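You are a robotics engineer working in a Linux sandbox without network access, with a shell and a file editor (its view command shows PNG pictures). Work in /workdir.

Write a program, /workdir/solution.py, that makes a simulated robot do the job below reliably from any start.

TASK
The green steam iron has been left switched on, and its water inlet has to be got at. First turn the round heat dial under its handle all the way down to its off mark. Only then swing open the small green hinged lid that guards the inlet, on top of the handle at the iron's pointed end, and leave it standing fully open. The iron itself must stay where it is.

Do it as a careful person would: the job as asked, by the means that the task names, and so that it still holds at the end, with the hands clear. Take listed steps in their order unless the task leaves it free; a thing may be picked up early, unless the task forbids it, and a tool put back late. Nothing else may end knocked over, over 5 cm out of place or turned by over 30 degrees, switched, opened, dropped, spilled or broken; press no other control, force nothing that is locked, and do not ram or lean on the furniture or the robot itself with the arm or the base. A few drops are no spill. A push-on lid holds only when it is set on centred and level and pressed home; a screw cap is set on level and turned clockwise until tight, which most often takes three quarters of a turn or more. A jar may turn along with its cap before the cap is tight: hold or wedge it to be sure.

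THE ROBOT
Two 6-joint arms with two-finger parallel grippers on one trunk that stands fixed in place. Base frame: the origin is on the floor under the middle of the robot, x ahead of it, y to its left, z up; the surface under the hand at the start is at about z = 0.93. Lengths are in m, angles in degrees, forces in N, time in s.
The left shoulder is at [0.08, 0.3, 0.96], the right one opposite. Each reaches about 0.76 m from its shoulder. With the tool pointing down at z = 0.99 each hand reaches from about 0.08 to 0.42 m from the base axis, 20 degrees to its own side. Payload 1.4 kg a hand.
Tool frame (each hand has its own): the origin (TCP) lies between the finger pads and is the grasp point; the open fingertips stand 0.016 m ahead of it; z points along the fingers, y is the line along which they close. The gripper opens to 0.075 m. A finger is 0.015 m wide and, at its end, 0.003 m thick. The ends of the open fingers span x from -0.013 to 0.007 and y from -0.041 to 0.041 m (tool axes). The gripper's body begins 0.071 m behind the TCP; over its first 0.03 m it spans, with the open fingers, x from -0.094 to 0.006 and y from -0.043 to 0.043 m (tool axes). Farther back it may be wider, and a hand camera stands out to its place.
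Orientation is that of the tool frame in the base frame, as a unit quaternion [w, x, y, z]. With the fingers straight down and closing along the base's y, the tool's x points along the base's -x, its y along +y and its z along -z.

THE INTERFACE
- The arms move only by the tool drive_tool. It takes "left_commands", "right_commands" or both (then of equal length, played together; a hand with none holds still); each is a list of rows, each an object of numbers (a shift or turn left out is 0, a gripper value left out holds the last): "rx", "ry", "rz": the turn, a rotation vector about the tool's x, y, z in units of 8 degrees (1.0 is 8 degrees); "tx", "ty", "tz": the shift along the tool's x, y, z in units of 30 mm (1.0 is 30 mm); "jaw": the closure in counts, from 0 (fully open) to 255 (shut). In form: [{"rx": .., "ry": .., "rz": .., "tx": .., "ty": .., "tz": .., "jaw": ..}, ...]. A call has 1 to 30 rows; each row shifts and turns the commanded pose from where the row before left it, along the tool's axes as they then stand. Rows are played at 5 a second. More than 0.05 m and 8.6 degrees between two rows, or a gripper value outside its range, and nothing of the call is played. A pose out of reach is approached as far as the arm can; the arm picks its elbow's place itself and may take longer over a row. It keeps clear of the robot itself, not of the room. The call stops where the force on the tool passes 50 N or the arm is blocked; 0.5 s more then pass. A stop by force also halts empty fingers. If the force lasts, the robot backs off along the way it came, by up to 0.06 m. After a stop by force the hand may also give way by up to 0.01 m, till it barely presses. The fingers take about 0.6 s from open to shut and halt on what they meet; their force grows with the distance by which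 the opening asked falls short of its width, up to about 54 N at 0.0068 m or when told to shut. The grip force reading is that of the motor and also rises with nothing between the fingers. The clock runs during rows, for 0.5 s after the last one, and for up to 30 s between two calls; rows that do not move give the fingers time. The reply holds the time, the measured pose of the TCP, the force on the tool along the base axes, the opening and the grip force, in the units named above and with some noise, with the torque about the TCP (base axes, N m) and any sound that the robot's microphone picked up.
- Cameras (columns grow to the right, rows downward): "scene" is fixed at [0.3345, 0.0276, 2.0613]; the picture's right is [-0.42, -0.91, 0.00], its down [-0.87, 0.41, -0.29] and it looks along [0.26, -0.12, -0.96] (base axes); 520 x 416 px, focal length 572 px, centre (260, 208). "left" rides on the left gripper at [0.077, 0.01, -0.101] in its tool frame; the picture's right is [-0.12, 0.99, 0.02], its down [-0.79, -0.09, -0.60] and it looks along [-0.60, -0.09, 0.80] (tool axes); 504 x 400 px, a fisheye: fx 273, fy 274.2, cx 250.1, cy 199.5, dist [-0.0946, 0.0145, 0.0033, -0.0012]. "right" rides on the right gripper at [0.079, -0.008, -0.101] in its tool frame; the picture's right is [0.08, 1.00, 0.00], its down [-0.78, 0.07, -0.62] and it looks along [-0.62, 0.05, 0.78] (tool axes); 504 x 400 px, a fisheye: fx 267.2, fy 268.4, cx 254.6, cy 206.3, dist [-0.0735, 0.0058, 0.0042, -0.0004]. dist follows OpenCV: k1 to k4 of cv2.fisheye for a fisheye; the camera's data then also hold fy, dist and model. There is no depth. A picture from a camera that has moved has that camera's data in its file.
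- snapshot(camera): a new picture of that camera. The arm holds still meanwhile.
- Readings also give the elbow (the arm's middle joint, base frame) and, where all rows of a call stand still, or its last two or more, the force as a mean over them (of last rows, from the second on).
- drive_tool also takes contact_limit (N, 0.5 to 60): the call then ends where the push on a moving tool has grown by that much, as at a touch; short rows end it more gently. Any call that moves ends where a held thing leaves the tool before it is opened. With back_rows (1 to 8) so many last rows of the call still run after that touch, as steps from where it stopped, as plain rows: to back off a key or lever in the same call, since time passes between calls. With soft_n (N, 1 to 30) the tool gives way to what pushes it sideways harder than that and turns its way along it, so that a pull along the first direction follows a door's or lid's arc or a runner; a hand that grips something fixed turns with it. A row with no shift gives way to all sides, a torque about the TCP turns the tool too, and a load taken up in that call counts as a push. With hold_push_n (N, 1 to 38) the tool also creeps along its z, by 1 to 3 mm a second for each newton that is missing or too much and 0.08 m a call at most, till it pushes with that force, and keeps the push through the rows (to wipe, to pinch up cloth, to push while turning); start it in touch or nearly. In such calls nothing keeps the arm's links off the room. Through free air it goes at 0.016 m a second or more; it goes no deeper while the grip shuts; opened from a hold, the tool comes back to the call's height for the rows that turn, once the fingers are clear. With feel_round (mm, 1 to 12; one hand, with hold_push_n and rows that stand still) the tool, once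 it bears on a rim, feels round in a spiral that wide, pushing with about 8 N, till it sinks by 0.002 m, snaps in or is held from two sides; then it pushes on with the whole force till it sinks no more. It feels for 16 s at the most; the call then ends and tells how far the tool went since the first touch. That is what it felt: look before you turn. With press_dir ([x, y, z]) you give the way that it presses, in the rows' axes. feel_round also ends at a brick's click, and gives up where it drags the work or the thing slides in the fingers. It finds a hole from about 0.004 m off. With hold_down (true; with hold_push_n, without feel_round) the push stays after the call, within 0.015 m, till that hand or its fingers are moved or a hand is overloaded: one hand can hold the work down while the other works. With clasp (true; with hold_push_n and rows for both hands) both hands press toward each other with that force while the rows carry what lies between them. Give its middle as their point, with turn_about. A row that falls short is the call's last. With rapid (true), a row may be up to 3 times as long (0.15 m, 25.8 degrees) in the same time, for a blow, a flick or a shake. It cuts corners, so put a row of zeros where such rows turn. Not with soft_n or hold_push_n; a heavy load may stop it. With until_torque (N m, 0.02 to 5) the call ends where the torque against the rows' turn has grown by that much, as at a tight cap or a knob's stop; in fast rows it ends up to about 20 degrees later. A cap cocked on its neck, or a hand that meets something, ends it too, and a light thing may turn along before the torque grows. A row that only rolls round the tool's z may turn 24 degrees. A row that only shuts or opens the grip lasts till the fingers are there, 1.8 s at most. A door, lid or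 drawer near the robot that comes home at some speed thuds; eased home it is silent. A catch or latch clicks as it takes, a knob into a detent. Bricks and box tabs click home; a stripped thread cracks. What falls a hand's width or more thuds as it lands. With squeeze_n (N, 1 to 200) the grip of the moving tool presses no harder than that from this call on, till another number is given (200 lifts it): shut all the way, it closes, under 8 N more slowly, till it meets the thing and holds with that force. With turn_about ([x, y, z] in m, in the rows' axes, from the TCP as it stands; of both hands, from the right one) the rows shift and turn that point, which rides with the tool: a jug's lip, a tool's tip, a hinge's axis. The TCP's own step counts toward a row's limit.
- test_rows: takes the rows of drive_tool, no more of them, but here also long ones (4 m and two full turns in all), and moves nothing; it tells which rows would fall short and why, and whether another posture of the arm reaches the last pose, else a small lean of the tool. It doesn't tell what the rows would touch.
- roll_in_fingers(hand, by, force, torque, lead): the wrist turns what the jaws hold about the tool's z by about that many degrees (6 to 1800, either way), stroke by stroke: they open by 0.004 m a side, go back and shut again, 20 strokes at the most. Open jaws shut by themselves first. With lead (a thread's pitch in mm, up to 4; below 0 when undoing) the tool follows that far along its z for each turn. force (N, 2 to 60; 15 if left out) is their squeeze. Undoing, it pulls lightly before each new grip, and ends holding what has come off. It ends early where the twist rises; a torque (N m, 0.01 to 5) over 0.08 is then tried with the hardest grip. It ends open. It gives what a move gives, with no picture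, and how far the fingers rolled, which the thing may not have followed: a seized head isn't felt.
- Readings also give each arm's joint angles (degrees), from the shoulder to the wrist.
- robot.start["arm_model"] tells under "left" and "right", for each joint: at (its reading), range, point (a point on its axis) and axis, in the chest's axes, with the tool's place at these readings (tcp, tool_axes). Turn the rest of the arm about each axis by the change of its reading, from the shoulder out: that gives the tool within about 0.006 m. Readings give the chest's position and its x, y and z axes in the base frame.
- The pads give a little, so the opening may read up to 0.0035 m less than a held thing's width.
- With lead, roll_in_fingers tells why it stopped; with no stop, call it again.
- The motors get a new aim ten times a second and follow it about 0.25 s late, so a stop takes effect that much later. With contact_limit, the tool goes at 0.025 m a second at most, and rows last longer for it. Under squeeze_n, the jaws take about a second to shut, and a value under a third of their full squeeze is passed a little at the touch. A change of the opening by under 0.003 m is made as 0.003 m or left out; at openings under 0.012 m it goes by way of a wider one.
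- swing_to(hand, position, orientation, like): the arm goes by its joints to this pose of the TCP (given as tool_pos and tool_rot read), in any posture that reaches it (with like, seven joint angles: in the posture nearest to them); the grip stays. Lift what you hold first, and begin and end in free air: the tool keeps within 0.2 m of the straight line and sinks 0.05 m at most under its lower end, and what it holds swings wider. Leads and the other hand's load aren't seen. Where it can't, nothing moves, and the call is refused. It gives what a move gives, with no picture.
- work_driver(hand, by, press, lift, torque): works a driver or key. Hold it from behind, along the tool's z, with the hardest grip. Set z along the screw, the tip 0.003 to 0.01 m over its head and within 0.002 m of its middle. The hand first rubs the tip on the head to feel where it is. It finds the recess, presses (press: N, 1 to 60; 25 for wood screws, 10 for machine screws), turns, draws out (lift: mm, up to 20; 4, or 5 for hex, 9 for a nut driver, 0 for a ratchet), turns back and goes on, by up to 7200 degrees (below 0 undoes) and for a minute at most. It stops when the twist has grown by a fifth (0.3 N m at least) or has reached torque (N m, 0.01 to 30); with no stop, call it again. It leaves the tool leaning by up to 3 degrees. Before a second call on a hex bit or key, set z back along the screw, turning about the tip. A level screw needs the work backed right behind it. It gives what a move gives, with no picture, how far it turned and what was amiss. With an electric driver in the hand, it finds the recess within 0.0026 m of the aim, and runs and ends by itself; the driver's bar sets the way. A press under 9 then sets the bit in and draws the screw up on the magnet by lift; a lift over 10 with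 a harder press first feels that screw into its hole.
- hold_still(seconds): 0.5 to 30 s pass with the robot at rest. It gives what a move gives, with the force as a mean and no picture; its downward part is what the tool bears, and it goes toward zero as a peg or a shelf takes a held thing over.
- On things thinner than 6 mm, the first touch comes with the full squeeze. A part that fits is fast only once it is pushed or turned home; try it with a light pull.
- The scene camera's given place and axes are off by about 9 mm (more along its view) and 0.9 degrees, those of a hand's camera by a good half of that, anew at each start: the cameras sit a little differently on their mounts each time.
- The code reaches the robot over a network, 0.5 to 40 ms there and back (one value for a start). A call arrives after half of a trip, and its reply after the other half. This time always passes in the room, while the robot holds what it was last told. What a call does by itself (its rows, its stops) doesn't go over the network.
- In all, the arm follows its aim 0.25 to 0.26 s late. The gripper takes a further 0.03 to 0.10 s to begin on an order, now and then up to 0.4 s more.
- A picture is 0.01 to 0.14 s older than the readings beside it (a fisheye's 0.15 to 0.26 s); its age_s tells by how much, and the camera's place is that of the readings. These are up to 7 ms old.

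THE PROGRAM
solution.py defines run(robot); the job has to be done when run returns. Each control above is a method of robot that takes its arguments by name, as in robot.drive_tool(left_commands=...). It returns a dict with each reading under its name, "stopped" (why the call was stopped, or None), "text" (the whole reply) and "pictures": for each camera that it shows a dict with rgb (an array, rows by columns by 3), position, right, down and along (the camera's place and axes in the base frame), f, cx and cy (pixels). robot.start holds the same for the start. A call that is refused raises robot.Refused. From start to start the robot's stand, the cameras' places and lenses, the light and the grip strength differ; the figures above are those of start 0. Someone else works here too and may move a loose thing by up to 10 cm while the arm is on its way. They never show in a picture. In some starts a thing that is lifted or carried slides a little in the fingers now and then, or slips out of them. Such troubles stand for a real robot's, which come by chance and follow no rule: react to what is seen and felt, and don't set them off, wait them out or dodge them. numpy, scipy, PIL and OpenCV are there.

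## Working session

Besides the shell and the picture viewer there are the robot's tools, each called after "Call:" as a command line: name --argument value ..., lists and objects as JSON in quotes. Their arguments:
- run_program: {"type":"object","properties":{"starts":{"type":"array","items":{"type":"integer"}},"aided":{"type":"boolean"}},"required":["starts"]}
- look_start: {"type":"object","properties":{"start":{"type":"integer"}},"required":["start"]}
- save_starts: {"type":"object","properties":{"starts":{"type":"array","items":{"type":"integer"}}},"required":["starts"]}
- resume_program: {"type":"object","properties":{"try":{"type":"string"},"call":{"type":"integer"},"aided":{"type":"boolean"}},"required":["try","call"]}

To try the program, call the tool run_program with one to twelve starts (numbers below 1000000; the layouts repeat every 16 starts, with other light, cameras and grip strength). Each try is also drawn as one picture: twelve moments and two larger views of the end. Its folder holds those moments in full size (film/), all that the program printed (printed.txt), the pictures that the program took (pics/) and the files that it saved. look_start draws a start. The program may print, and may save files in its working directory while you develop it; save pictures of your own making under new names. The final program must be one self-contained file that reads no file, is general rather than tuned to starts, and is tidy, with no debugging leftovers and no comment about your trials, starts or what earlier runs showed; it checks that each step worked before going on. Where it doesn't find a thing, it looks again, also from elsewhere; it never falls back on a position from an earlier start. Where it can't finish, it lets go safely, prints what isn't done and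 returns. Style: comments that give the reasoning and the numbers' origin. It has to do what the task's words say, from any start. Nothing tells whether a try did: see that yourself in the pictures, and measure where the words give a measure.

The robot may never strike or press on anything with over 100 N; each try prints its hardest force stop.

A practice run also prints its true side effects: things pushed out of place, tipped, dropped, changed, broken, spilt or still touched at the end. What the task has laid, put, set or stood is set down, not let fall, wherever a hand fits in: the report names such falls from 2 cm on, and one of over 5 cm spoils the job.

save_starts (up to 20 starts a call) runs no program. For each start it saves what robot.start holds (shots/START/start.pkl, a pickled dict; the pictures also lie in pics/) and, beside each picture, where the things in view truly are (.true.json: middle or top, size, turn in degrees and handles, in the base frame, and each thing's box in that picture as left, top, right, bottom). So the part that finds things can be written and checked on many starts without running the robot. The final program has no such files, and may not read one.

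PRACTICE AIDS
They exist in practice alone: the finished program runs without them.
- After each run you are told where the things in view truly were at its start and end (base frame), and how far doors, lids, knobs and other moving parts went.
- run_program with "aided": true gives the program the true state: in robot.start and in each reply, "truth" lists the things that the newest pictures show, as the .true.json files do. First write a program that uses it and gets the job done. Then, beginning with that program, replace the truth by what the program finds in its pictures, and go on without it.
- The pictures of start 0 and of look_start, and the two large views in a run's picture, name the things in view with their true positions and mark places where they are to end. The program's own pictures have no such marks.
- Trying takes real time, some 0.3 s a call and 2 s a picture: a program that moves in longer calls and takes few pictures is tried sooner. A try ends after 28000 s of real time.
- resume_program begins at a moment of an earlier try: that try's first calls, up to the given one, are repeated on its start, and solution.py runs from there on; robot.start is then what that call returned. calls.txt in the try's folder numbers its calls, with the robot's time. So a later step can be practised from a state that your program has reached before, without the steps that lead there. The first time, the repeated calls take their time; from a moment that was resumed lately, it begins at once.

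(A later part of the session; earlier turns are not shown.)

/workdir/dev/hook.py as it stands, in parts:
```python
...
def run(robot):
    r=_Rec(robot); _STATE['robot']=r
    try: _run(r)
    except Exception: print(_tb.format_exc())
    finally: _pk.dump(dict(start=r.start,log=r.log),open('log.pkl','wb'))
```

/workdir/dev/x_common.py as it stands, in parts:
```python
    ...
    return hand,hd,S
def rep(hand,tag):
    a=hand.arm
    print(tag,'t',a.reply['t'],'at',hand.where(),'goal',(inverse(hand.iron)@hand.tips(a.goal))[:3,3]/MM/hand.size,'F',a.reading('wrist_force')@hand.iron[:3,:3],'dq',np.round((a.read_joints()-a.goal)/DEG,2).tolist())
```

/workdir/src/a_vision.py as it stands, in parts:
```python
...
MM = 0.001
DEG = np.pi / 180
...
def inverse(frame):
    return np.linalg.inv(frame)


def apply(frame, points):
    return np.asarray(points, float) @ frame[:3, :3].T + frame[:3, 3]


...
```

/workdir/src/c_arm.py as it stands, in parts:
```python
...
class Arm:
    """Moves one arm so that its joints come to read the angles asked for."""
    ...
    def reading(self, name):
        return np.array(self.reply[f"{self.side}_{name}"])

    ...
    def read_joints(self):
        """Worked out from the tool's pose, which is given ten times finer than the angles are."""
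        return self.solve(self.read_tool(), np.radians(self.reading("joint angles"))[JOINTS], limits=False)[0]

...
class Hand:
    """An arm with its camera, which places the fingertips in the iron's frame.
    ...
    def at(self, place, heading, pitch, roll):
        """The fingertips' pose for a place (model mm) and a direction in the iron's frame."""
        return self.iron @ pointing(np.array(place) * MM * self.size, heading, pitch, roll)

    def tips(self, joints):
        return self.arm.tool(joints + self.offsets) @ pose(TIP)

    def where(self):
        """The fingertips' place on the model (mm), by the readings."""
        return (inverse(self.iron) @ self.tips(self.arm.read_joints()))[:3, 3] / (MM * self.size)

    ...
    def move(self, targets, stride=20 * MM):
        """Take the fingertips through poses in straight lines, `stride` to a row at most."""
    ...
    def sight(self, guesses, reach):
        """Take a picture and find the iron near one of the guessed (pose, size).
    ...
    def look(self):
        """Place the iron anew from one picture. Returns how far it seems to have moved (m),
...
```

```bash
cd /workdir && cat runs/005_start12/printed.txt | cut -c1-260; ls runs/005_start12 runs/005_start12/film; cat dev/sheet.py
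```

```text
share 0.849422185300687 hd 66.28871006652798
miss 5.30278400485332e-07
    TRUTH [('heat dial', 90.0, [0.66, 0.023, 0.903]), ('filler lid', 15.0, [0.661, -0.058, 0.951])]
    TRUTH [('heat dial', 90.0, [0.66, 0.023, 0.903]), ('filler lid', 15.0, [0.661, -0.058, 0.951])]
fingers True [ 0.6  4.  -4.6]
    TRUTH [('heat dial', 90.0, [0.66, 0.023, 0.903]), ('filler lid', 15.0, [0.661, -0.058, 0.951])]
  sight 1 call 7 share 0.61 tip by eye [  -5.6 -206.5  121.7]
  calib size 0.950 off [-0.   0.4  0.7  4.3 -0.4 -0.5] iron [664.8  19.1 878.7] hd -94.6 tilt [0.1 0.2] misfit [1.1]
    TRUTH [('heat dial', 90.0, [0.66, 0.023, 0.903]), ('filler lid', 15.0, [0.661, -0.058, 0.951])]
  sight 2 call 9 share 0.80 tip by eye [  51.8 -127.9  118.2]
  calib size 0.860 off [0.  0.7 0.4 2.1 0.5 1.3] iron [643.2  24.7 905.8] hd -89.8 tilt [0.3 0.2] misfit [4.4 2.3]
    TRUTH [('heat dial', 90.0, [0.66, 0.023, 0.903]), ('filler lid', 15.0, [0.661, -0.058, 0.951])]
  sight 3 call 11 share 0.82 tip by eye [ -40.5 -140.   113.6]
  calib size 0.834 off [-0.   0.4  0.1  2.9  0.3  1.6] iron [632.1  27.2 911. ] hd -89.1 tilt [ 0.3 -0. ] misfit [4.8 2.6 2.1]
    TRUTH [('heat dial', 90.0, [0.66, 0.023, 0.903]), ('filler lid', 15.0, [0.661, -0.058, 0.951])]
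  sight 4 call 13 share 0.77 tip by eye [  18.3 -102.1   70.4]
  calib size 0.880 off [-0.   0.2  0.   3.  -0.8  1.4] iron [642.9  18.6 906.5] hd -89.9 tilt [ 0.6 -0.3] misfit [5.5 2.1 3.7 2.5]
pre t 21.6 at [ -2.4 -62.5  26.5] goal [ -2.1 -60.   25. ] F [-2.1 -3.5  0. ] dq [-0.06, -0.37, 0.78, -0.88, -0.39, -0.34]
    TRUTH [('heat dial', 90.0, [0.66, 0.023, 0.903]), ('filler lid', 15.0, [0.661, -0.058, 0.951])]
  sight 5 call 15 share 0.72 tip by eye [ -1.4 -64.3  27.6]
  look step [-1.2  1.7 -0.8] [0.  0.  0.2]
hover t 23.6 at [ 14.6 -25.3  17.9] goal [ 16.1 -22.9  17. ] F [-1.8 -5.6  1.4] dq [-0.09, -0.48, 0.82, -0.5, -0.21, -0.15]
settled t 27.3 at [ 18.  -22.4  20.4] goal [ 16.1 -22.9  17. ] F [-0.4 -1.9 -0.7] dq [0.03, -0.0, -0.24, -0.22, -0.35, 0.14]
    TRUTH [('heat dial', 90.0, [0.66, 0.023, 0.903]), ('filler lid', 15.0, [0.661, -0.058, 0.951])]
  sight 6 call 21 share 0.72 tip by eye [ 14.9 -22.1  19.8]
  look step [ 2.7 -0.6  0.6] [-0.  -0.1  0.2]
down t 28.9 at [ 16.6 -20.6  18.8] goal [ 16.1 -22.9  11. ] F [-0.2 -0.7  1.9] dq [-0.08, -0.29, -0.39, -0.2, -0.1, -0.18]
down t 30.0 at [ 16.6 -21.8  13.5] goal [ 16.1 -22.9   8. ] F [0.6 0.1 2.9] dq [-0.03, -0.24, -0.08, -0.43, -0.08, -0.15]
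down t 31.1 at [ 16.2 -23.3   7.3] goal [ 16.1 -22.9   5. ] F [-0.2  0.3  1.9] dq [-0.03, -0.21, 0.13, -0.2, -0.19, -0.18]
down t 32.2 at [ 15.9 -23.    4.7] goal [ 16.1 -22.9   2. ] F [-0.1  0.3  2.5] dq [-0.08, -0.19, 0.23, -0.54, -0.22, -0.24]
down t 33.3 at [ 15.3 -22.1   4.5] goal [ 16.1 -22.9  -1. ] F [-0.4 -1.1  4.4] dq [-0.16, -0.27, 0.41, -1.22, -0.24, -0.09]
    TRUTH [('heat dial', 90.0, [0.66, 0.023, 0.903]), ('filler lid', 14.9, [0.661, -0.058, 0.951])]
  sight 7 call 27 share 0.72 tip by eye [ 15.7 -21.7   6.9]
arc t 35.1 at [  9.7 -26.    5.5] goal [  7.3 -27.   -1. ] F [ 2.4  3.9 -1.2] dq [0.19, -0.15, 0.04, -1.08, 0.19, 0.06]
    TRUTH [('heat dial', 90.0, [0.66, 0.023, 0.903]), ('filler lid', 14.9, [0.661, -0.058, 0.951])]
  sight 8 call 29 share 0.72 tip by eye [ 12.5 -26.7   6.9]
arc t 36.9 at [  0.2 -26.9   5.7] goal [ -2.4 -27.9  -1. ] F [ 2.2  4.  -1.5] dq [0.25, -0.17, 0.09, -1.14, 0.31, 0.28]
    TRUTH [('heat dial', 90.0, [0.66, 0.023, 0.903]), ('filler lid', 14.9, [0.661, -0.058, 0.951])]
  sight 9 call 31 share 0.71 tip by eye [  3.1 -27.5   6.8]
arc t 38.6 at [ -4.3 -27.1   5.6] goal [-11.8 -25.4  -1. ] F [ 3.   3.9 -1.4] dq [0.47, -0.08, 0.07, -1.27, -0.49, 0.32]
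    TRUTH [('heat dial', 90.0, [0.66, 0.023, 0.903]), ('filler lid', 14.9, [0.661, -0.058, 0.951])]
  sight 10 call 33 share 0.71 tip by eye [ -0.1 -28.3   7. ]
up t 40.4 at [ -9.8 -27.7  15.9] goal [-11.8 -25.4  18. ] F [ 0.1  0.7 -2.3] dq [0.11, 0.06, 0.23, -0.06, -0.4, 0.3]
    TRUTH [('heat dial', 89.8, [0.66, 0.023, 0.903]), ('filler lid', 14.9, [0.661, -0.058, 0.951])]
  sight 11 call 35 share 0.74 tip by eye [ -6.2 -29.   16.4]
  look step [-3.3  1.2 -0.5] [0.  0.  0.3]
runs/005_start12:
calls.txt
film
film.png
fit01.jpg
fit02.jpg
fit03.jpg
fit04.jpg
fit05.jpg
fit06.jpg
fit07.jpg
fit08.jpg
fit09.jpg
fit10.jpg
fit11.jpg
log.pkl
pics
printed.txt
solution.py

runs/005_start12/film:
00_0s.png
01_8s.png
02_8s.png
03_14s.png
04_20s.png
05_20s.png
06_25s.png
07_25s.png
08_31s.png
09_37s.png
10_37s.png
11_40s.png
import sys,glob,cv2,numpy as np,os
fs=sorted(glob.glob(sys.argv[1]+'/pics/*.png'))
fs=[f for f in fs if not os.path.basename(f).startswith('000')]
a,b=int(sys.argv[2]),int(sys.argv[3]); nc=int(sys.argv[4]) if len(sys.argv)>4 else 4
ims=[]
for f in fs[a:b]:
    im=cv2.imread(f); im=cv2.resize(im,(504,400))
    if 'scene' not in f: im=cv2.rotate(im,cv2.ROTATE_180)
    cv2.putText(im,os.path.basename(f),(5,20),0,0.6,(0,255,255),2); ims.append(im)
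while len(ims)%nc: ims.append(ims[0]*0)
cv2.imwrite('m0.png',np.vstack([np.hstack(ims[i:i+nc]) for i in range(0,len(ims),nc)]))
```

View /workdir/runs/005_start12/film.png

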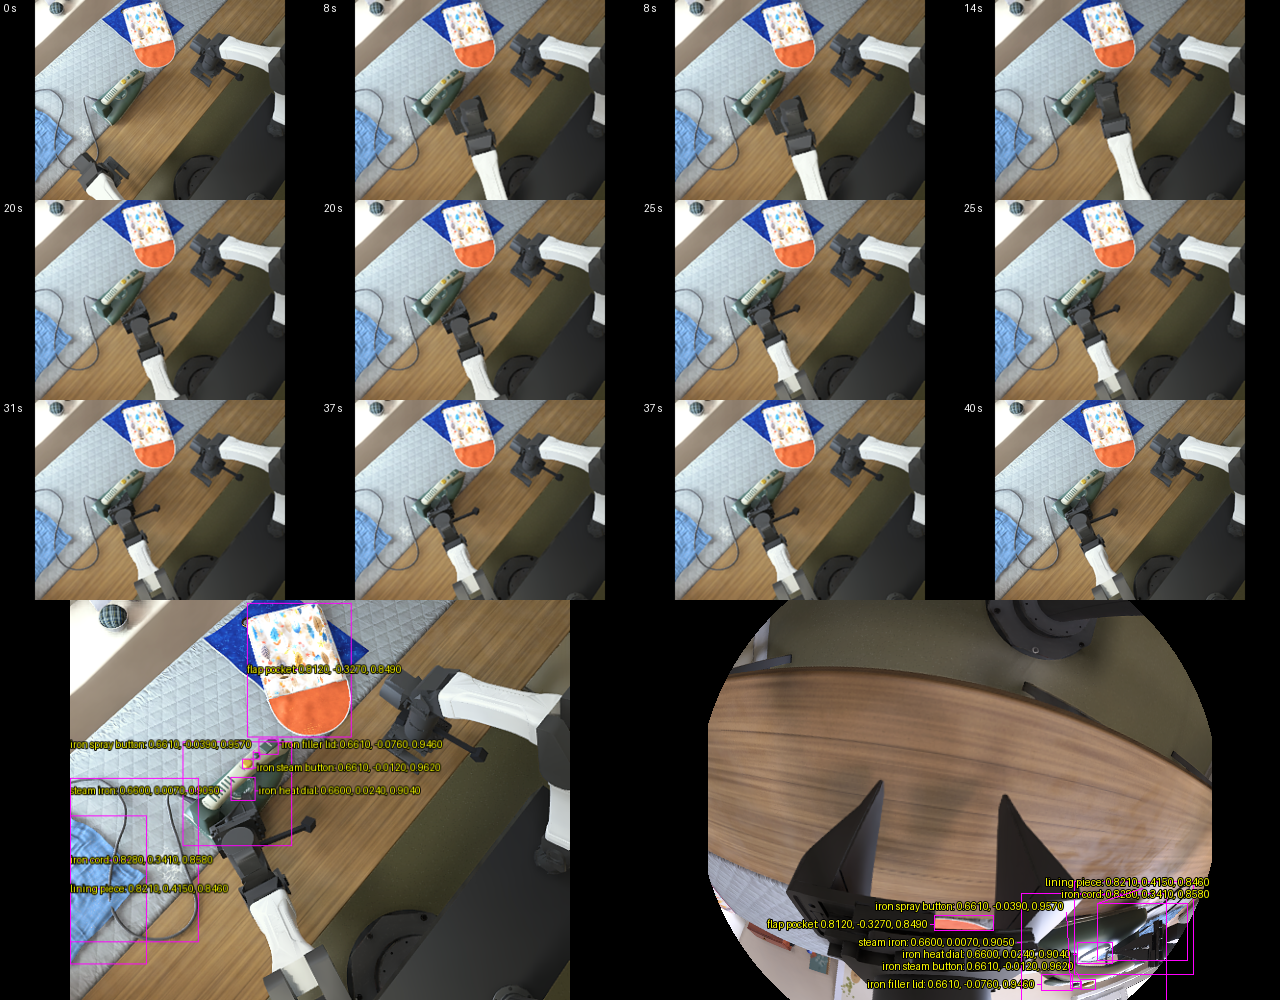

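View /workdir/runs/005_start12/fit07.jpg

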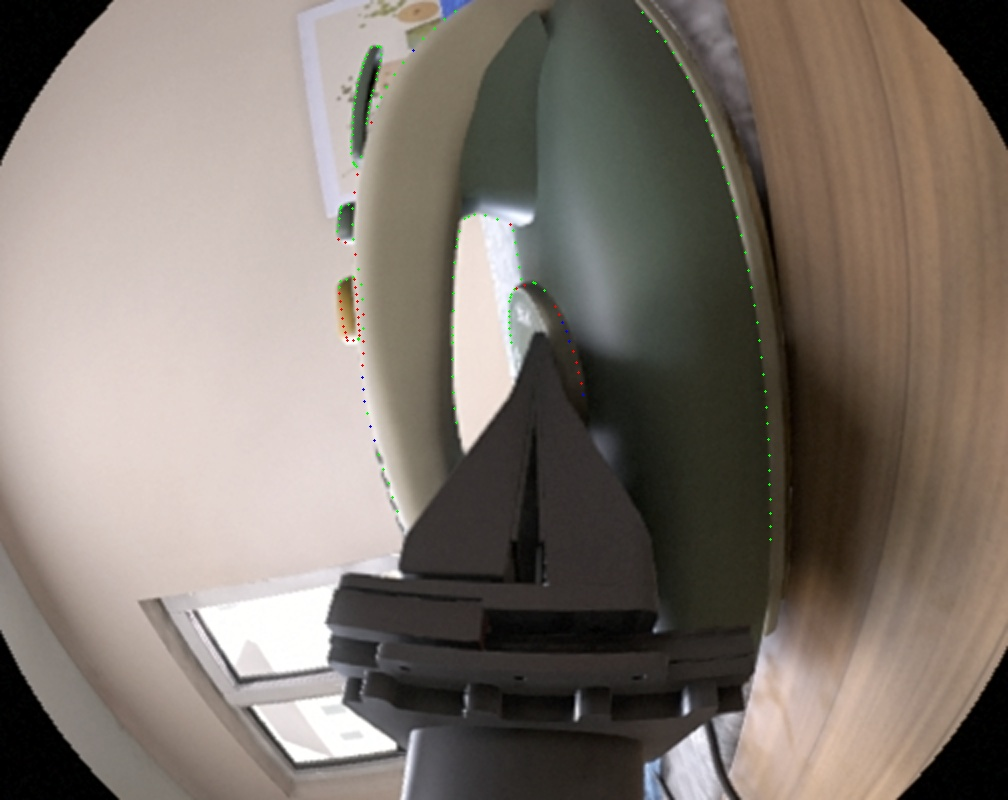

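View /workdir/runs/005_start12/fit10.jpg

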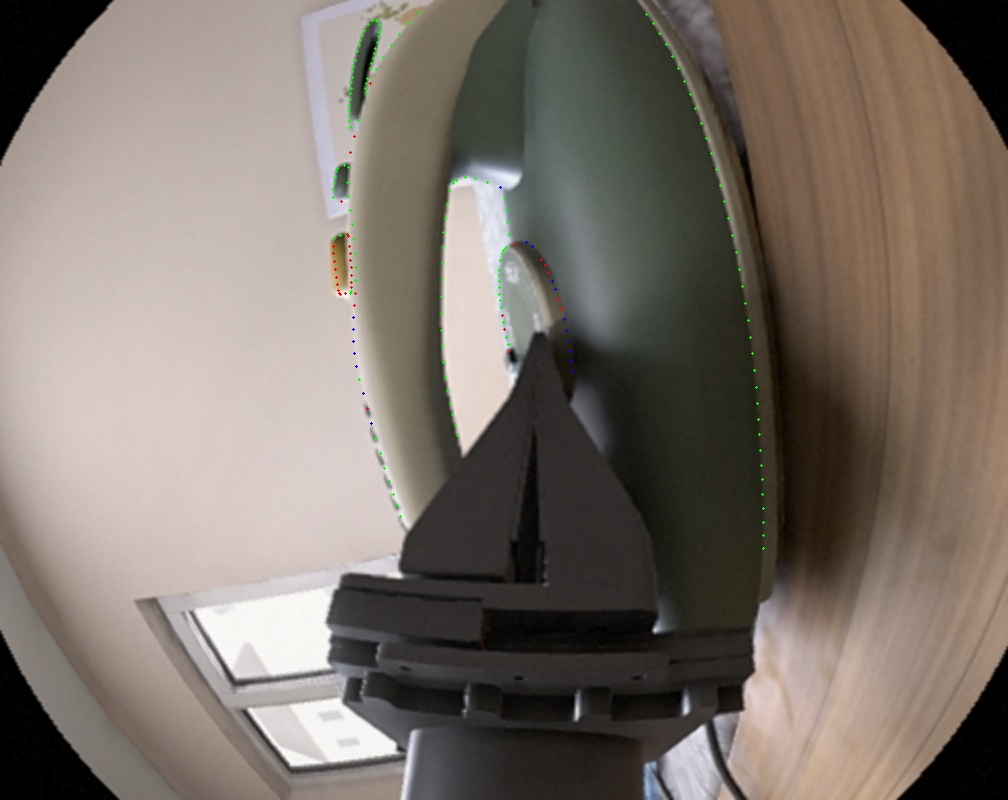

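```bash
cd /workdir && python3 -c "
import pickle
L=pickle.load(open('runs/005_start12/log.pkl','rb'))
for t in L['start']['truth']:
    if 'iron' in t['name']: print(t)
print(L['log'][0][2]['text'])
"; cat runs/005_start12/calls.txt | cut -c1-150; python3 dev/sheet.py runs/004_start7 0 45 6 && python3 -c "
import cv2; im=cv2.imread('m0.png'); print(im.shape); cv2.imwrite('m0.png',cv2.resize(im,None,fx=.6,fy=.6,interpolation=cv2.INTER_AREA))"
```

```text
{'name': 'iron heat dial', 'centre': [0.66, 0.024, 0.904], 'handles': [[0.66, 0.023, 0.906]], 'moves': 'turns', 'axis': [0.0, 0.0, 1.0], 'pivot': [0.66, 0.023, 0.903], 'now': 90.0, 'shut_open': [0.0, 270.0]}
{'name': 'iron filler lid', 'centre': [0.661, -0.076, 0.946], 'handles': [[0.661, -0.095, 0.94]], 'moves': 'turns', 'axis': [-1.0, -0.01, 0.0], 'pivot': [0.661, -0.058, 0.951], 'now': 15.0, 'shut_open': [0.0, 85.0]}
{'name': 'steam iron', 'centre': [0.66, 0.007, 0.905], 'size': [0.286, 0.13, 0.12], 'yaw': -90.0, 'tilt': 0, 'foot_top_z': [0.845, 0.965]}
{'name': 'iron spray button', 'centre': [0.661, -0.039, 0.957], 'moves': 'slides', 'axis': [0.0, 0.25, -0.97], 'now': -0.0, 'shut_open': [0.0, 0.004]}
{'name': 'iron steam button', 'centre': [0.661, -0.012, 0.962], 'moves': 'slides', 'axis': [0.0, 0.16, -0.99], 'now': -0.0, 'shut_open': [0.0, 0.004]}
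{'name': 'iron cord', 'centre': [0.828, 0.341, 0.858], 'corners': [[1.043, 0.475, 0.843], [1.035, 0.663, 0.902], [0.547, 0.321, 0.849], [0.712, 0.124, 0.948]], 'top_z': 0.951}
t: 4.9
left_tool_pos: [0.4374, 0.2971, 1.0566]
left_tool_rot: [0.463, 0.001, 0.886, 0.0]
left_wrist_force: [1.5, 0.7, 1.6]
left_moment: [-0.02, 0.06, 0.02]
left_gripper_width: 0.0749
left_grip_force: 0.1
left_joint angles: [0.6, -14.6, 0.0, 115.1, 24.3, 90.4, 0.2]
left_elbow: [0.013, 0.3, 1.2149]
right_tool_pos: [0.3973, -0.301, 0.8841]
right_tool_rot: [0.001, 0.0, 1.0, 0.002]
right_wrist_force: [-1.0, -0.2, -0.1]
right_moment: [0.02, 0.0, -0.02]
right_gripper_width: 0.0749
right_grip_force: 0.0
right_joint angles: [-0.3, 26.8, 0.0, 93.3, 59.8, 89.8, -0.3]
right_elbow: [0.199, -0.301, 1.196]
left joints allow a turn about the tool's z of: [120.0, -120.0]
chest position: [0.0, -0.0, 0.9599]
chest axes: [[1.0, 0.0, 0.0], [0.0, 1.0, 0.0], [0.0, 0.0, 1.0]]
1 4.9 s drive_tool
2 7.8 s drive_tool
3 9.3 s drive_tool
4 9.3 s snapshot
5 11.2 s drive_tool
6 11.2 s snapshot
7 11.4 s snapshot
8 13.7 s drive_tool
9 13.7 s snapshot
10 17.0 s drive_tool
11 17.0 s snapshot
12 19.7 s drive_tool
13 19.7 s snapshot
14 21.6 s drive_tool
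15 21.6 s snapshot
16 23.6 s drive_tool
17 24.5 s drive_tool
18 25.4 s drive_tool
19 26.4 s drive_tool
20 27.3 s drive_tool
21 27.3 s snapshot
22 28.9 s drive_tool
23 30.0 s drive_tool
24 31.1 s drive_tool
25 32.2 s drive_tool
26 33.3 s drive_tool
27 33.3 s snapshot
28 35.1 s drive_tool
29 35.1 s snapshot
30 36.9 s drive_tool
31 36.9 s snapshot
32 38.6 s drive_tool
33 38.6 s snapshot
34 40.4 s drive_tool
35 40.4 s snapshot
(3200, 3024, 3)
```

View /workdir/m0.png

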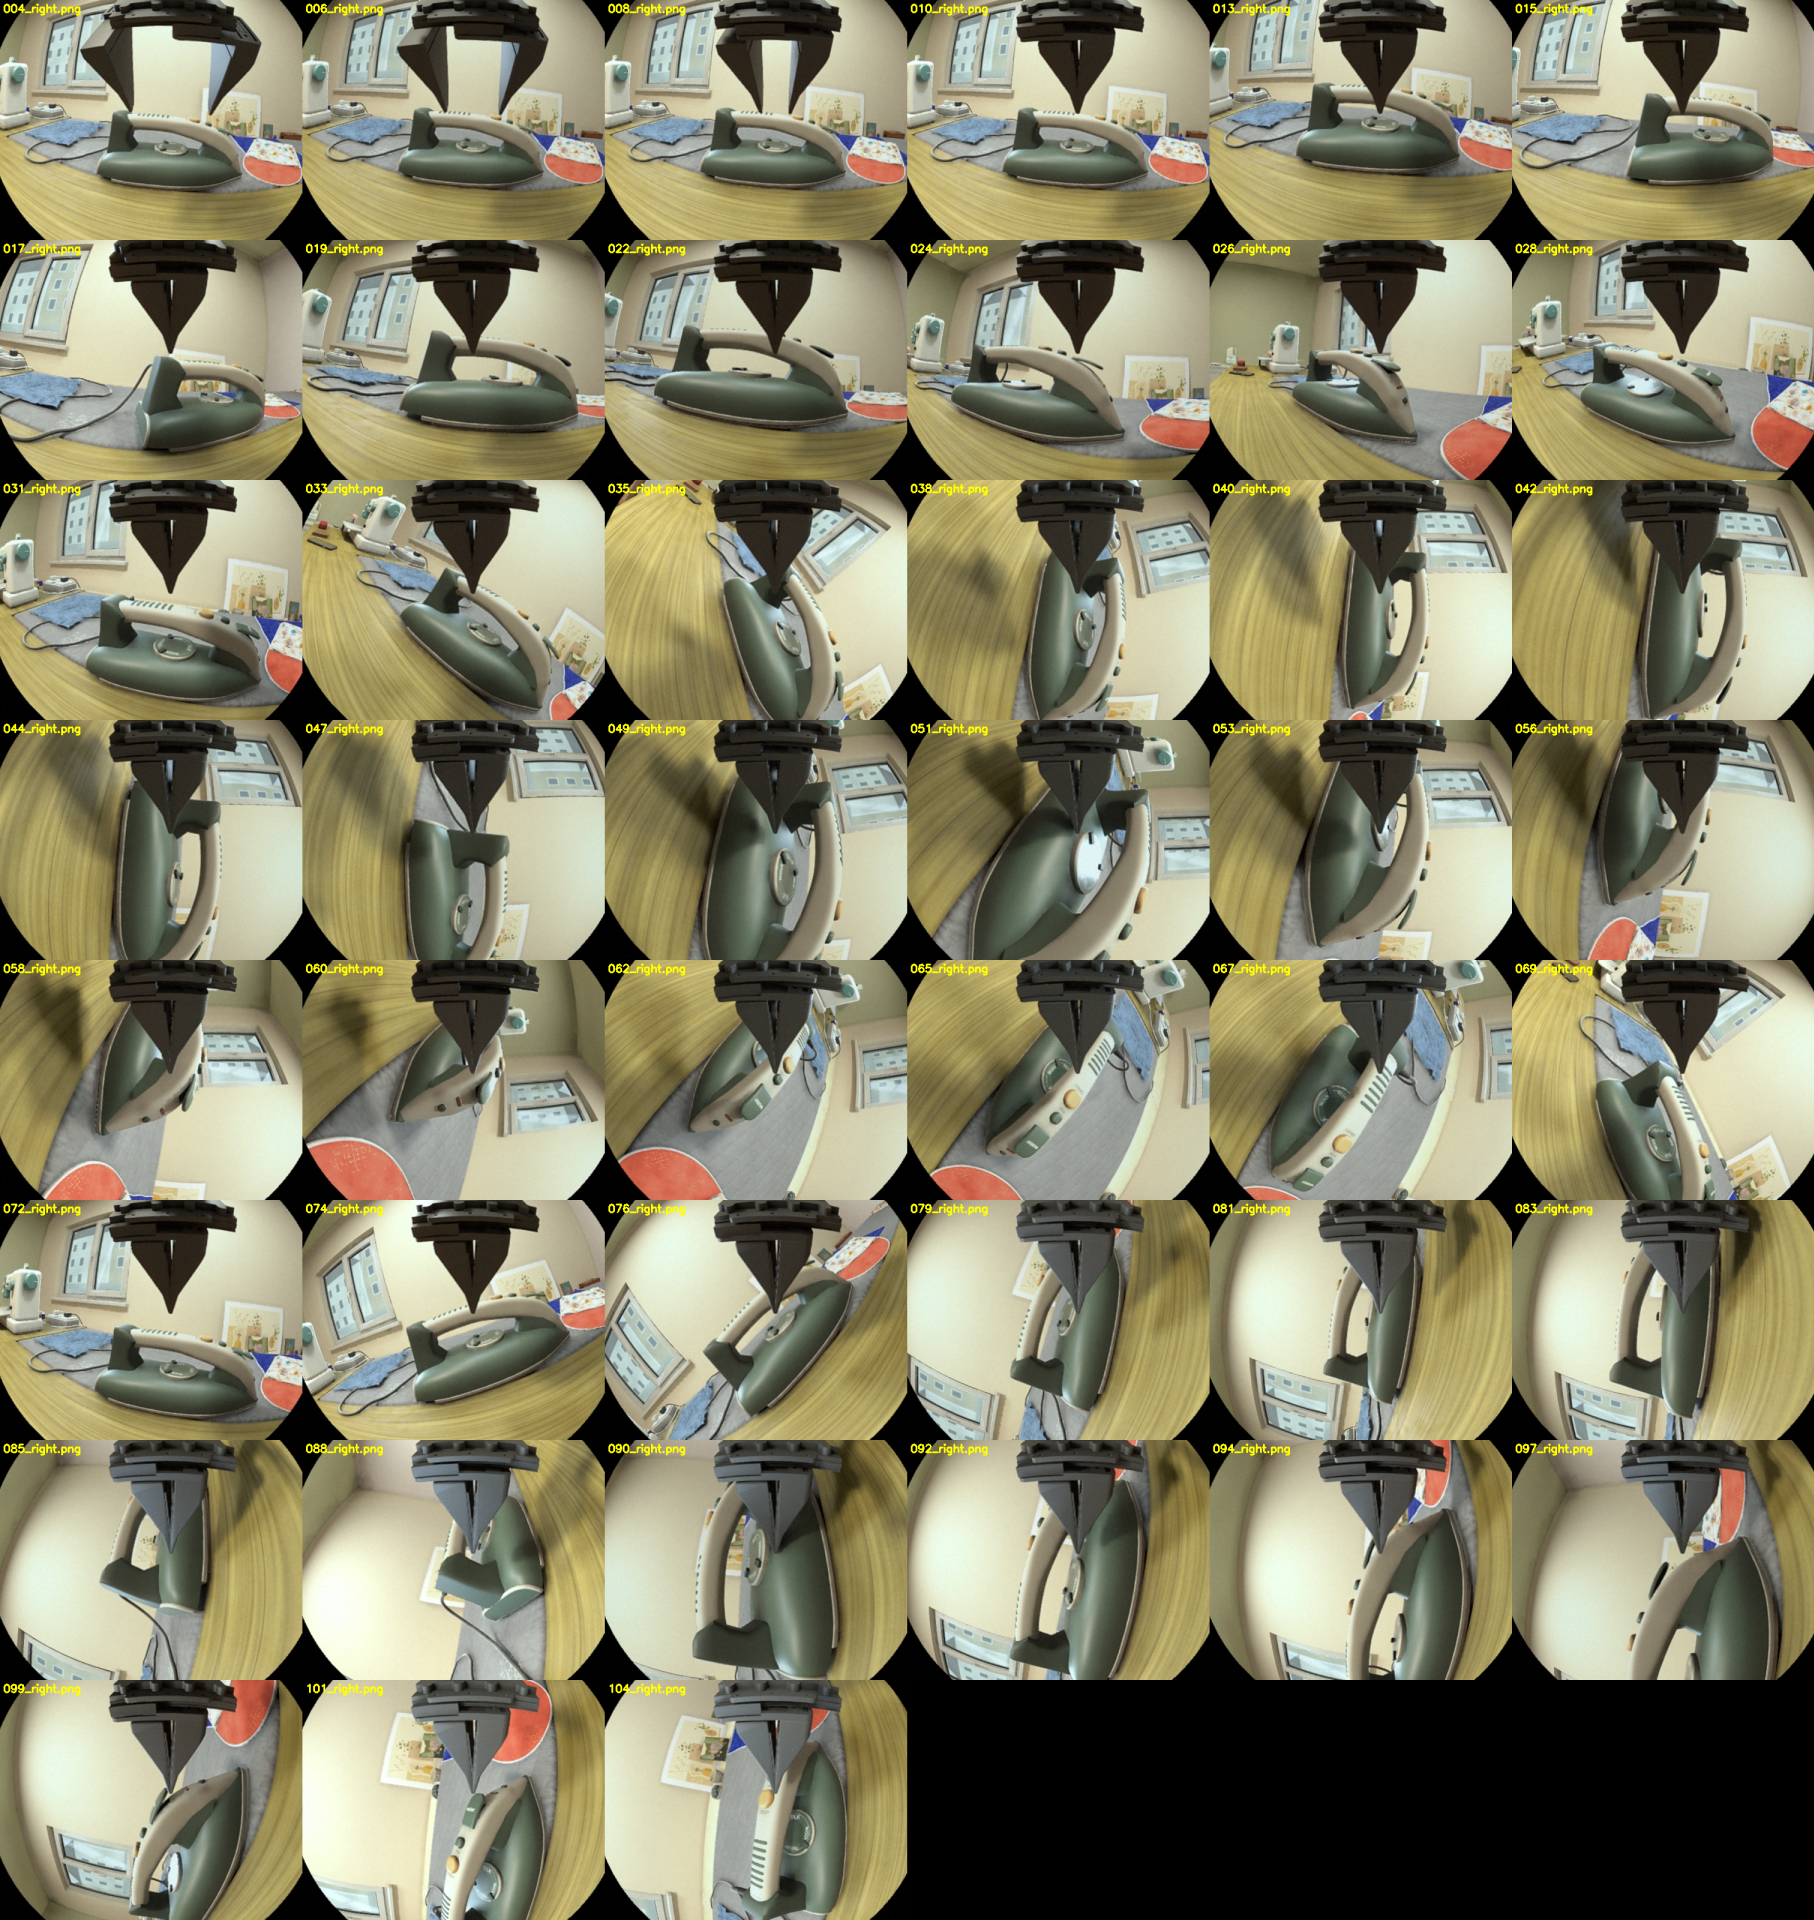

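```bash
cd /workdir && cat > dev/crops.py <<'E'
import cv2,numpy as np,sys
# crops.py out.png half ncols file:x:y ...
out,h,nc=sys.argv[1],int(sys.argv[2]),int(sys.argv[3]); ims=[]
for a in sys.argv[4:]:
    f,x,y=a.split(':'); im=cv2.imread(f); x=int(x); y=int(y)
    im=cv2.copyMakeBorder(im,h,h,h,h,0)[y:y+2*h,x:x+2*h]
    im=cv2.resize(((im/255.)**.7*255).astype(np.uint8),(500,500),interpolation=cv2.INTER_CUBIC); cv2.putText(im,f.split('/')[-1],(5,20),0,.6,(0,255,255),2); ims.append(im)
while len(ims)%nc: ims.append(ims[0]*0)
cv2.imwrite(out,np.vstack([np.hstack(ims[i:i+nc]) for i in range(0,len(ims),nc)]))
E
python3 - <<'E'
import subprocess
P='runs/004_start7/pics/%03d_right.png'
# sheet coords -> pic coords
def c(n,X,Y):
    x=(X/.6)%504; y=(Y/.6)%400
    return (P%n)+':%d:%d'%(503-x,399-y)
a=[c(51,1093,862),c(49,785,875),c(67,1332,1105),c(104,797,1832),c(101,487,1883),c(99,172,1872),c(42,1703,617),c(44,177,880),c(92,1073,1580)]
subprocess.run(['python3','dev/crops.py','m0.png','65','3']+a)
E
```

```text
(no output)
```

View /workdir/m0.png

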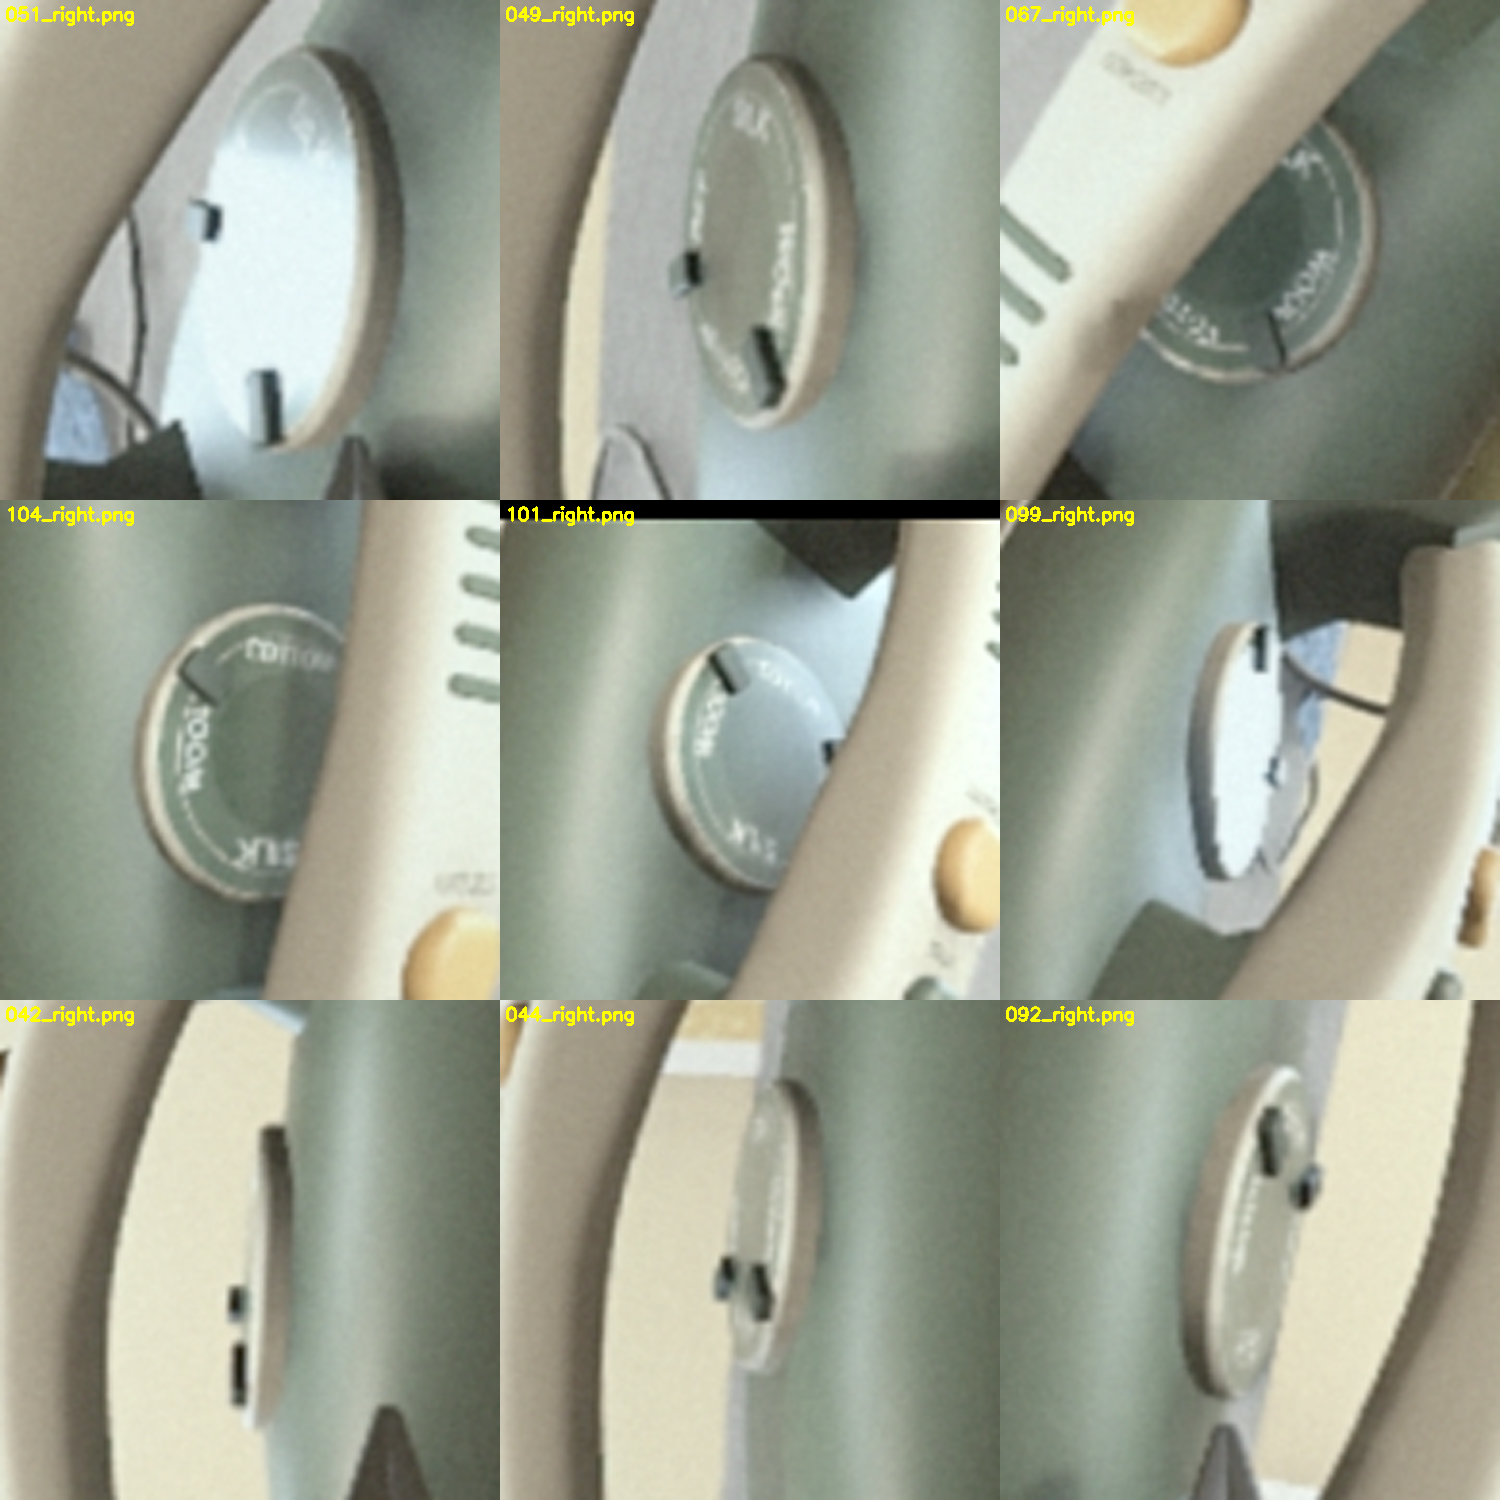

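```bash
cd /workdir && python3 -c "
import pickle,glob,json
L=pickle.load(open('runs/005_start12/log.pkl','rb'))
n=0
for name,k,out in L['log']:
    if name=='sight': continue
    n+=1
    if n>24: print(n,name,[(t['name'],t['now']) for t in out.get('truth',[]) if 'dial' in t['name'] or 'lid' in t['name']], out.get('left_moment'), out.get('left_wrist_force'))
for s in range(20):
    T=json.load(open(glob.glob('shots/%d/pics/*scene.true.json'%s)[0]))
    T=T if isinstance(T,list) else T.get('things',T)
    print(s,[(t.get('now'),t.get('shut_open')) for t in T if 'dial' in t['name'] or 'filler' in t['name']],[t['name'] for t in T if 'iron' not in t['name']])
"
```

```text
25 drive_tool [('iron heat dial', 90.0), ('iron filler lid', 15.0)] [0.04, 0.03, 0.0] [0.3, 0.1, 2.5]
26 drive_tool [('iron heat dial', 90.0), ('iron filler lid', 14.9)] [0.08, 0.09, 0.01] [-1.1, 0.4, 4.4]
27 snapshot [('iron heat dial', 90.0), ('iron filler lid', 14.9)] None None
28 drive_tool [('iron heat dial', 90.0), ('iron filler lid', 14.9)] [0.06, 0.09, 0.05] [3.9, -2.4, -1.2]
29 snapshot [('iron heat dial', 90.0), ('iron filler lid', 14.9)] None None
30 drive_tool [('iron heat dial', 90.0), ('iron filler lid', 14.9)] [-0.02, 0.08, 0.03] [4.0, -2.2, -1.5]
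31 snapshot [('iron heat dial', 90.0), ('iron filler lid', 14.9)] None None
32 drive_tool [('iron heat dial', 90.0), ('iron filler lid', 14.9)] [-0.03, -0.05, 0.04] [3.9, -3.0, -1.4]
33 snapshot [('iron heat dial', 90.0), ('iron filler lid', 14.9)] None None
34 drive_tool [('iron heat dial', 89.8), ('iron filler lid', 14.9)] [-0.08, -0.01, -0.02] [0.7, -0.1, -2.3]
35 snapshot [('iron heat dial', 89.8), ('iron filler lid', 14.9)] None None
0 [(90.0, [0.0, 270.0]), (15.0, [0.0, 85.0])] ['measuring jug']
1 [(90.0, [0.0, 270.0]), (15.0, [0.0, 85.0])] ['flap pocket', 'mobile phone']
2 [(90.0, [0.0, 270.0]), (15.0, [0.0, 85.0])] ['measuring jug', 'mobile phone']
3 [(90.0, [0.0, 270.0]), (15.0, [0.0, 85.0])] ['measuring jug']
4 [(90.0, [0.0, 270.0]), (15.0, [0.0, 85.0])] ['measuring jug', 'mobile phone', 'lining piece']
5 [(90.0, [0.0, 270.0]), (15.0, [0.0, 85.0])] ['measuring jug', 'mobile phone']
6 [(90.0, [0.0, 270.0]), (15.0, [0.0, 85.0])] ['measuring jug', 'mobile phone']
7 [(90.0, [0.0, 270.0]), (15.0, [0.0, 85.0])] []
8 [(90.0, [0.0, 270.0]), (15.0, [0.0, 85.0])] []
9 [(90.0, [0.0, 270.0]), (15.0, [0.0, 85.0])] ['measuring jug', 'mobile phone']
10 [(90.0, [0.0, 270.0]), (15.0, [0.0, 85.0])] ['measuring jug', 'mobile phone']
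11 [(90.0, [0.0, 270.0]), (15.0, [0.0, 85.0])] ['measuring jug']
12 [(90.0, [0.0, 270.0]), (15.0, [0.0, 85.0])] ['mobile phone', 'flap pocket', 'lining piece']
13 [(90.0, [0.0, 270.0]), (15.0, [0.0, 85.0])] ['measuring jug', 'mobile phone', 'wallet']
14 [(90.0, [0.0, 270.0]), (15.0, [0.0, 85.0])] ['measuring jug', 'mobile phone']
15 [(90.0, [0.0, 270.0]), (15.0, [0.0, 85.0])] ['measuring jug', 'mobile phone']
16 [(90.0, [0.0, 270.0]), (15.0, [0.0, 85.0])] ['measuring jug']
17 [(90.0, [0.0, 270.0]), (15.0, [0.0, 85.0])] ['flap pocket', 'mobile phone']
18 [(90.0, [0.0, 270.0]), (15.0, [0.0, 85.0])] ['measuring jug', 'mobile phone']
19 [(90.0, [0.0, 270.0]), (15.0, [0.0, 85.0])] ['measuring jug']
```

```bash
cd /workdir && cat > dev/mkresume.py <<'E'
# mkresume.py RUN SIGHT -> prints code that rebuilds the Hand as it was at that sighting
import sys,pickle,numpy as np
L=pickle.load(open(sys.argv[1]+'/log.pkl','rb')); n=0; last=None
for name,k,out in L['log']:
    if name=='sight':
        if k==int(sys.argv[2]): S=out; break
    else:
        n+=1
        if name!='snapshot': last=out
st={k:v for k,v in L['start'].items() if k not in('pictures','truth','text')}
rp={k:v for k,v in last.items() if k not in('pictures','text')}
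sys.stderr.write('resume at call %d\n'%n)
print('''
def restore(robot):
    robot.start=%r
    hand=Hand(Arm(robot,%r)); arm=hand.arm
    arm.reply=%r'''%(st,S['side'],rp))
for k in ('size','mount','iron','offsets'): print('    hand.%s=np.array(%r)'%(k,np.array(S[k]).tolist()))
for k in ('goal','lead','command'): print('    arm.%s=np.array(%r)'%(k,np.array(S[k]).tolist()))
print('''    sh=apply(inverse(hand.iron),arm.pivots[0]); robot.n=%d
    return hand,np.degrees(np.arctan2(-sh[1],-sh[0]))
'''%n)
E
python3 - <<'E'
s=open('/workdir/dev/x_common.py').read()
s=s[:s.index('def rep(')]+'''def tr(hand):
    T={t['name']:t for t in hand.arm.reply.get('truth',[])}
    return [T[n]['now'] for n in ('iron heat dial','iron filler lid') if n in T]+([T['steam iron']['centre'],T['steam iron']['yaw']] if 'steam iron' in T else [])
def rep(hand,tag):
    a=hand.arm
    print(tag,'at',hand.where(),'goal',(inverse(hand.iron)@hand.tips(a.goal))[:3,3]/MM/hand.size,'F',a.reading('wrist_force')@hand.iron[:3,:3],'dq',(a.read_joints()-a.goal)/DEG,*tr(hand))
'''
open('/workdir/dev/x_common.py','w').write(s)
E
cat > dev/x2.py <<'E'
def run(robot):
    hand,hd=restore(robot); roll=-90; pitch=22
    hand.look()
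    def P(a,r,z): return hand.at((r*np.cos(a*DEG),r*np.sin(a*DEG),z),hd,pitch,roll)
    for depth in (-8,-16,-26):
        hand.move([P(-45,28,17)],8*MM); rep(hand,'hover')
        hand.move([P(-45,28,4)],3*MM); rep(hand,'touch')
        hand.move([P(-45,28,depth)],3*MM); rep(hand,'down')
        hand.sight([(hand.iron,hand.size)],20)
        for a0 in (-45,-65,-85):
            hand.move([P(a0-a,28,depth) for a in (5,10,15,20)],3*MM); rep(hand,'arc')
        hand.sight([(hand.iron,hand.size)],20)
        hand.move([P(-100,28,17)],5*MM); rep(hand,'up')
E
cat > dev/b.sh <<'E'
#!/bin/bash
# b.sh exp.py [RUN SIGHT]
cd /workdir
if [ -n "$2" ]; then python3 dev/mkresume.py $2 $3 > dev/_restore.py; else echo > dev/_restore.py; fi
cat src/a_vision.py src/b_models.py src/c_arm.py dev/x_common.py dev/_restore.py $1 dev/hook.py > solution.py
E
chmod +x dev/b.sh; sed -i "s/^                print('    TRUTH'.*$/                pass/" dev/hook.py; dev/b.sh dev/x2.py runs/005_start12 6
```

```text
resume at call 21
```

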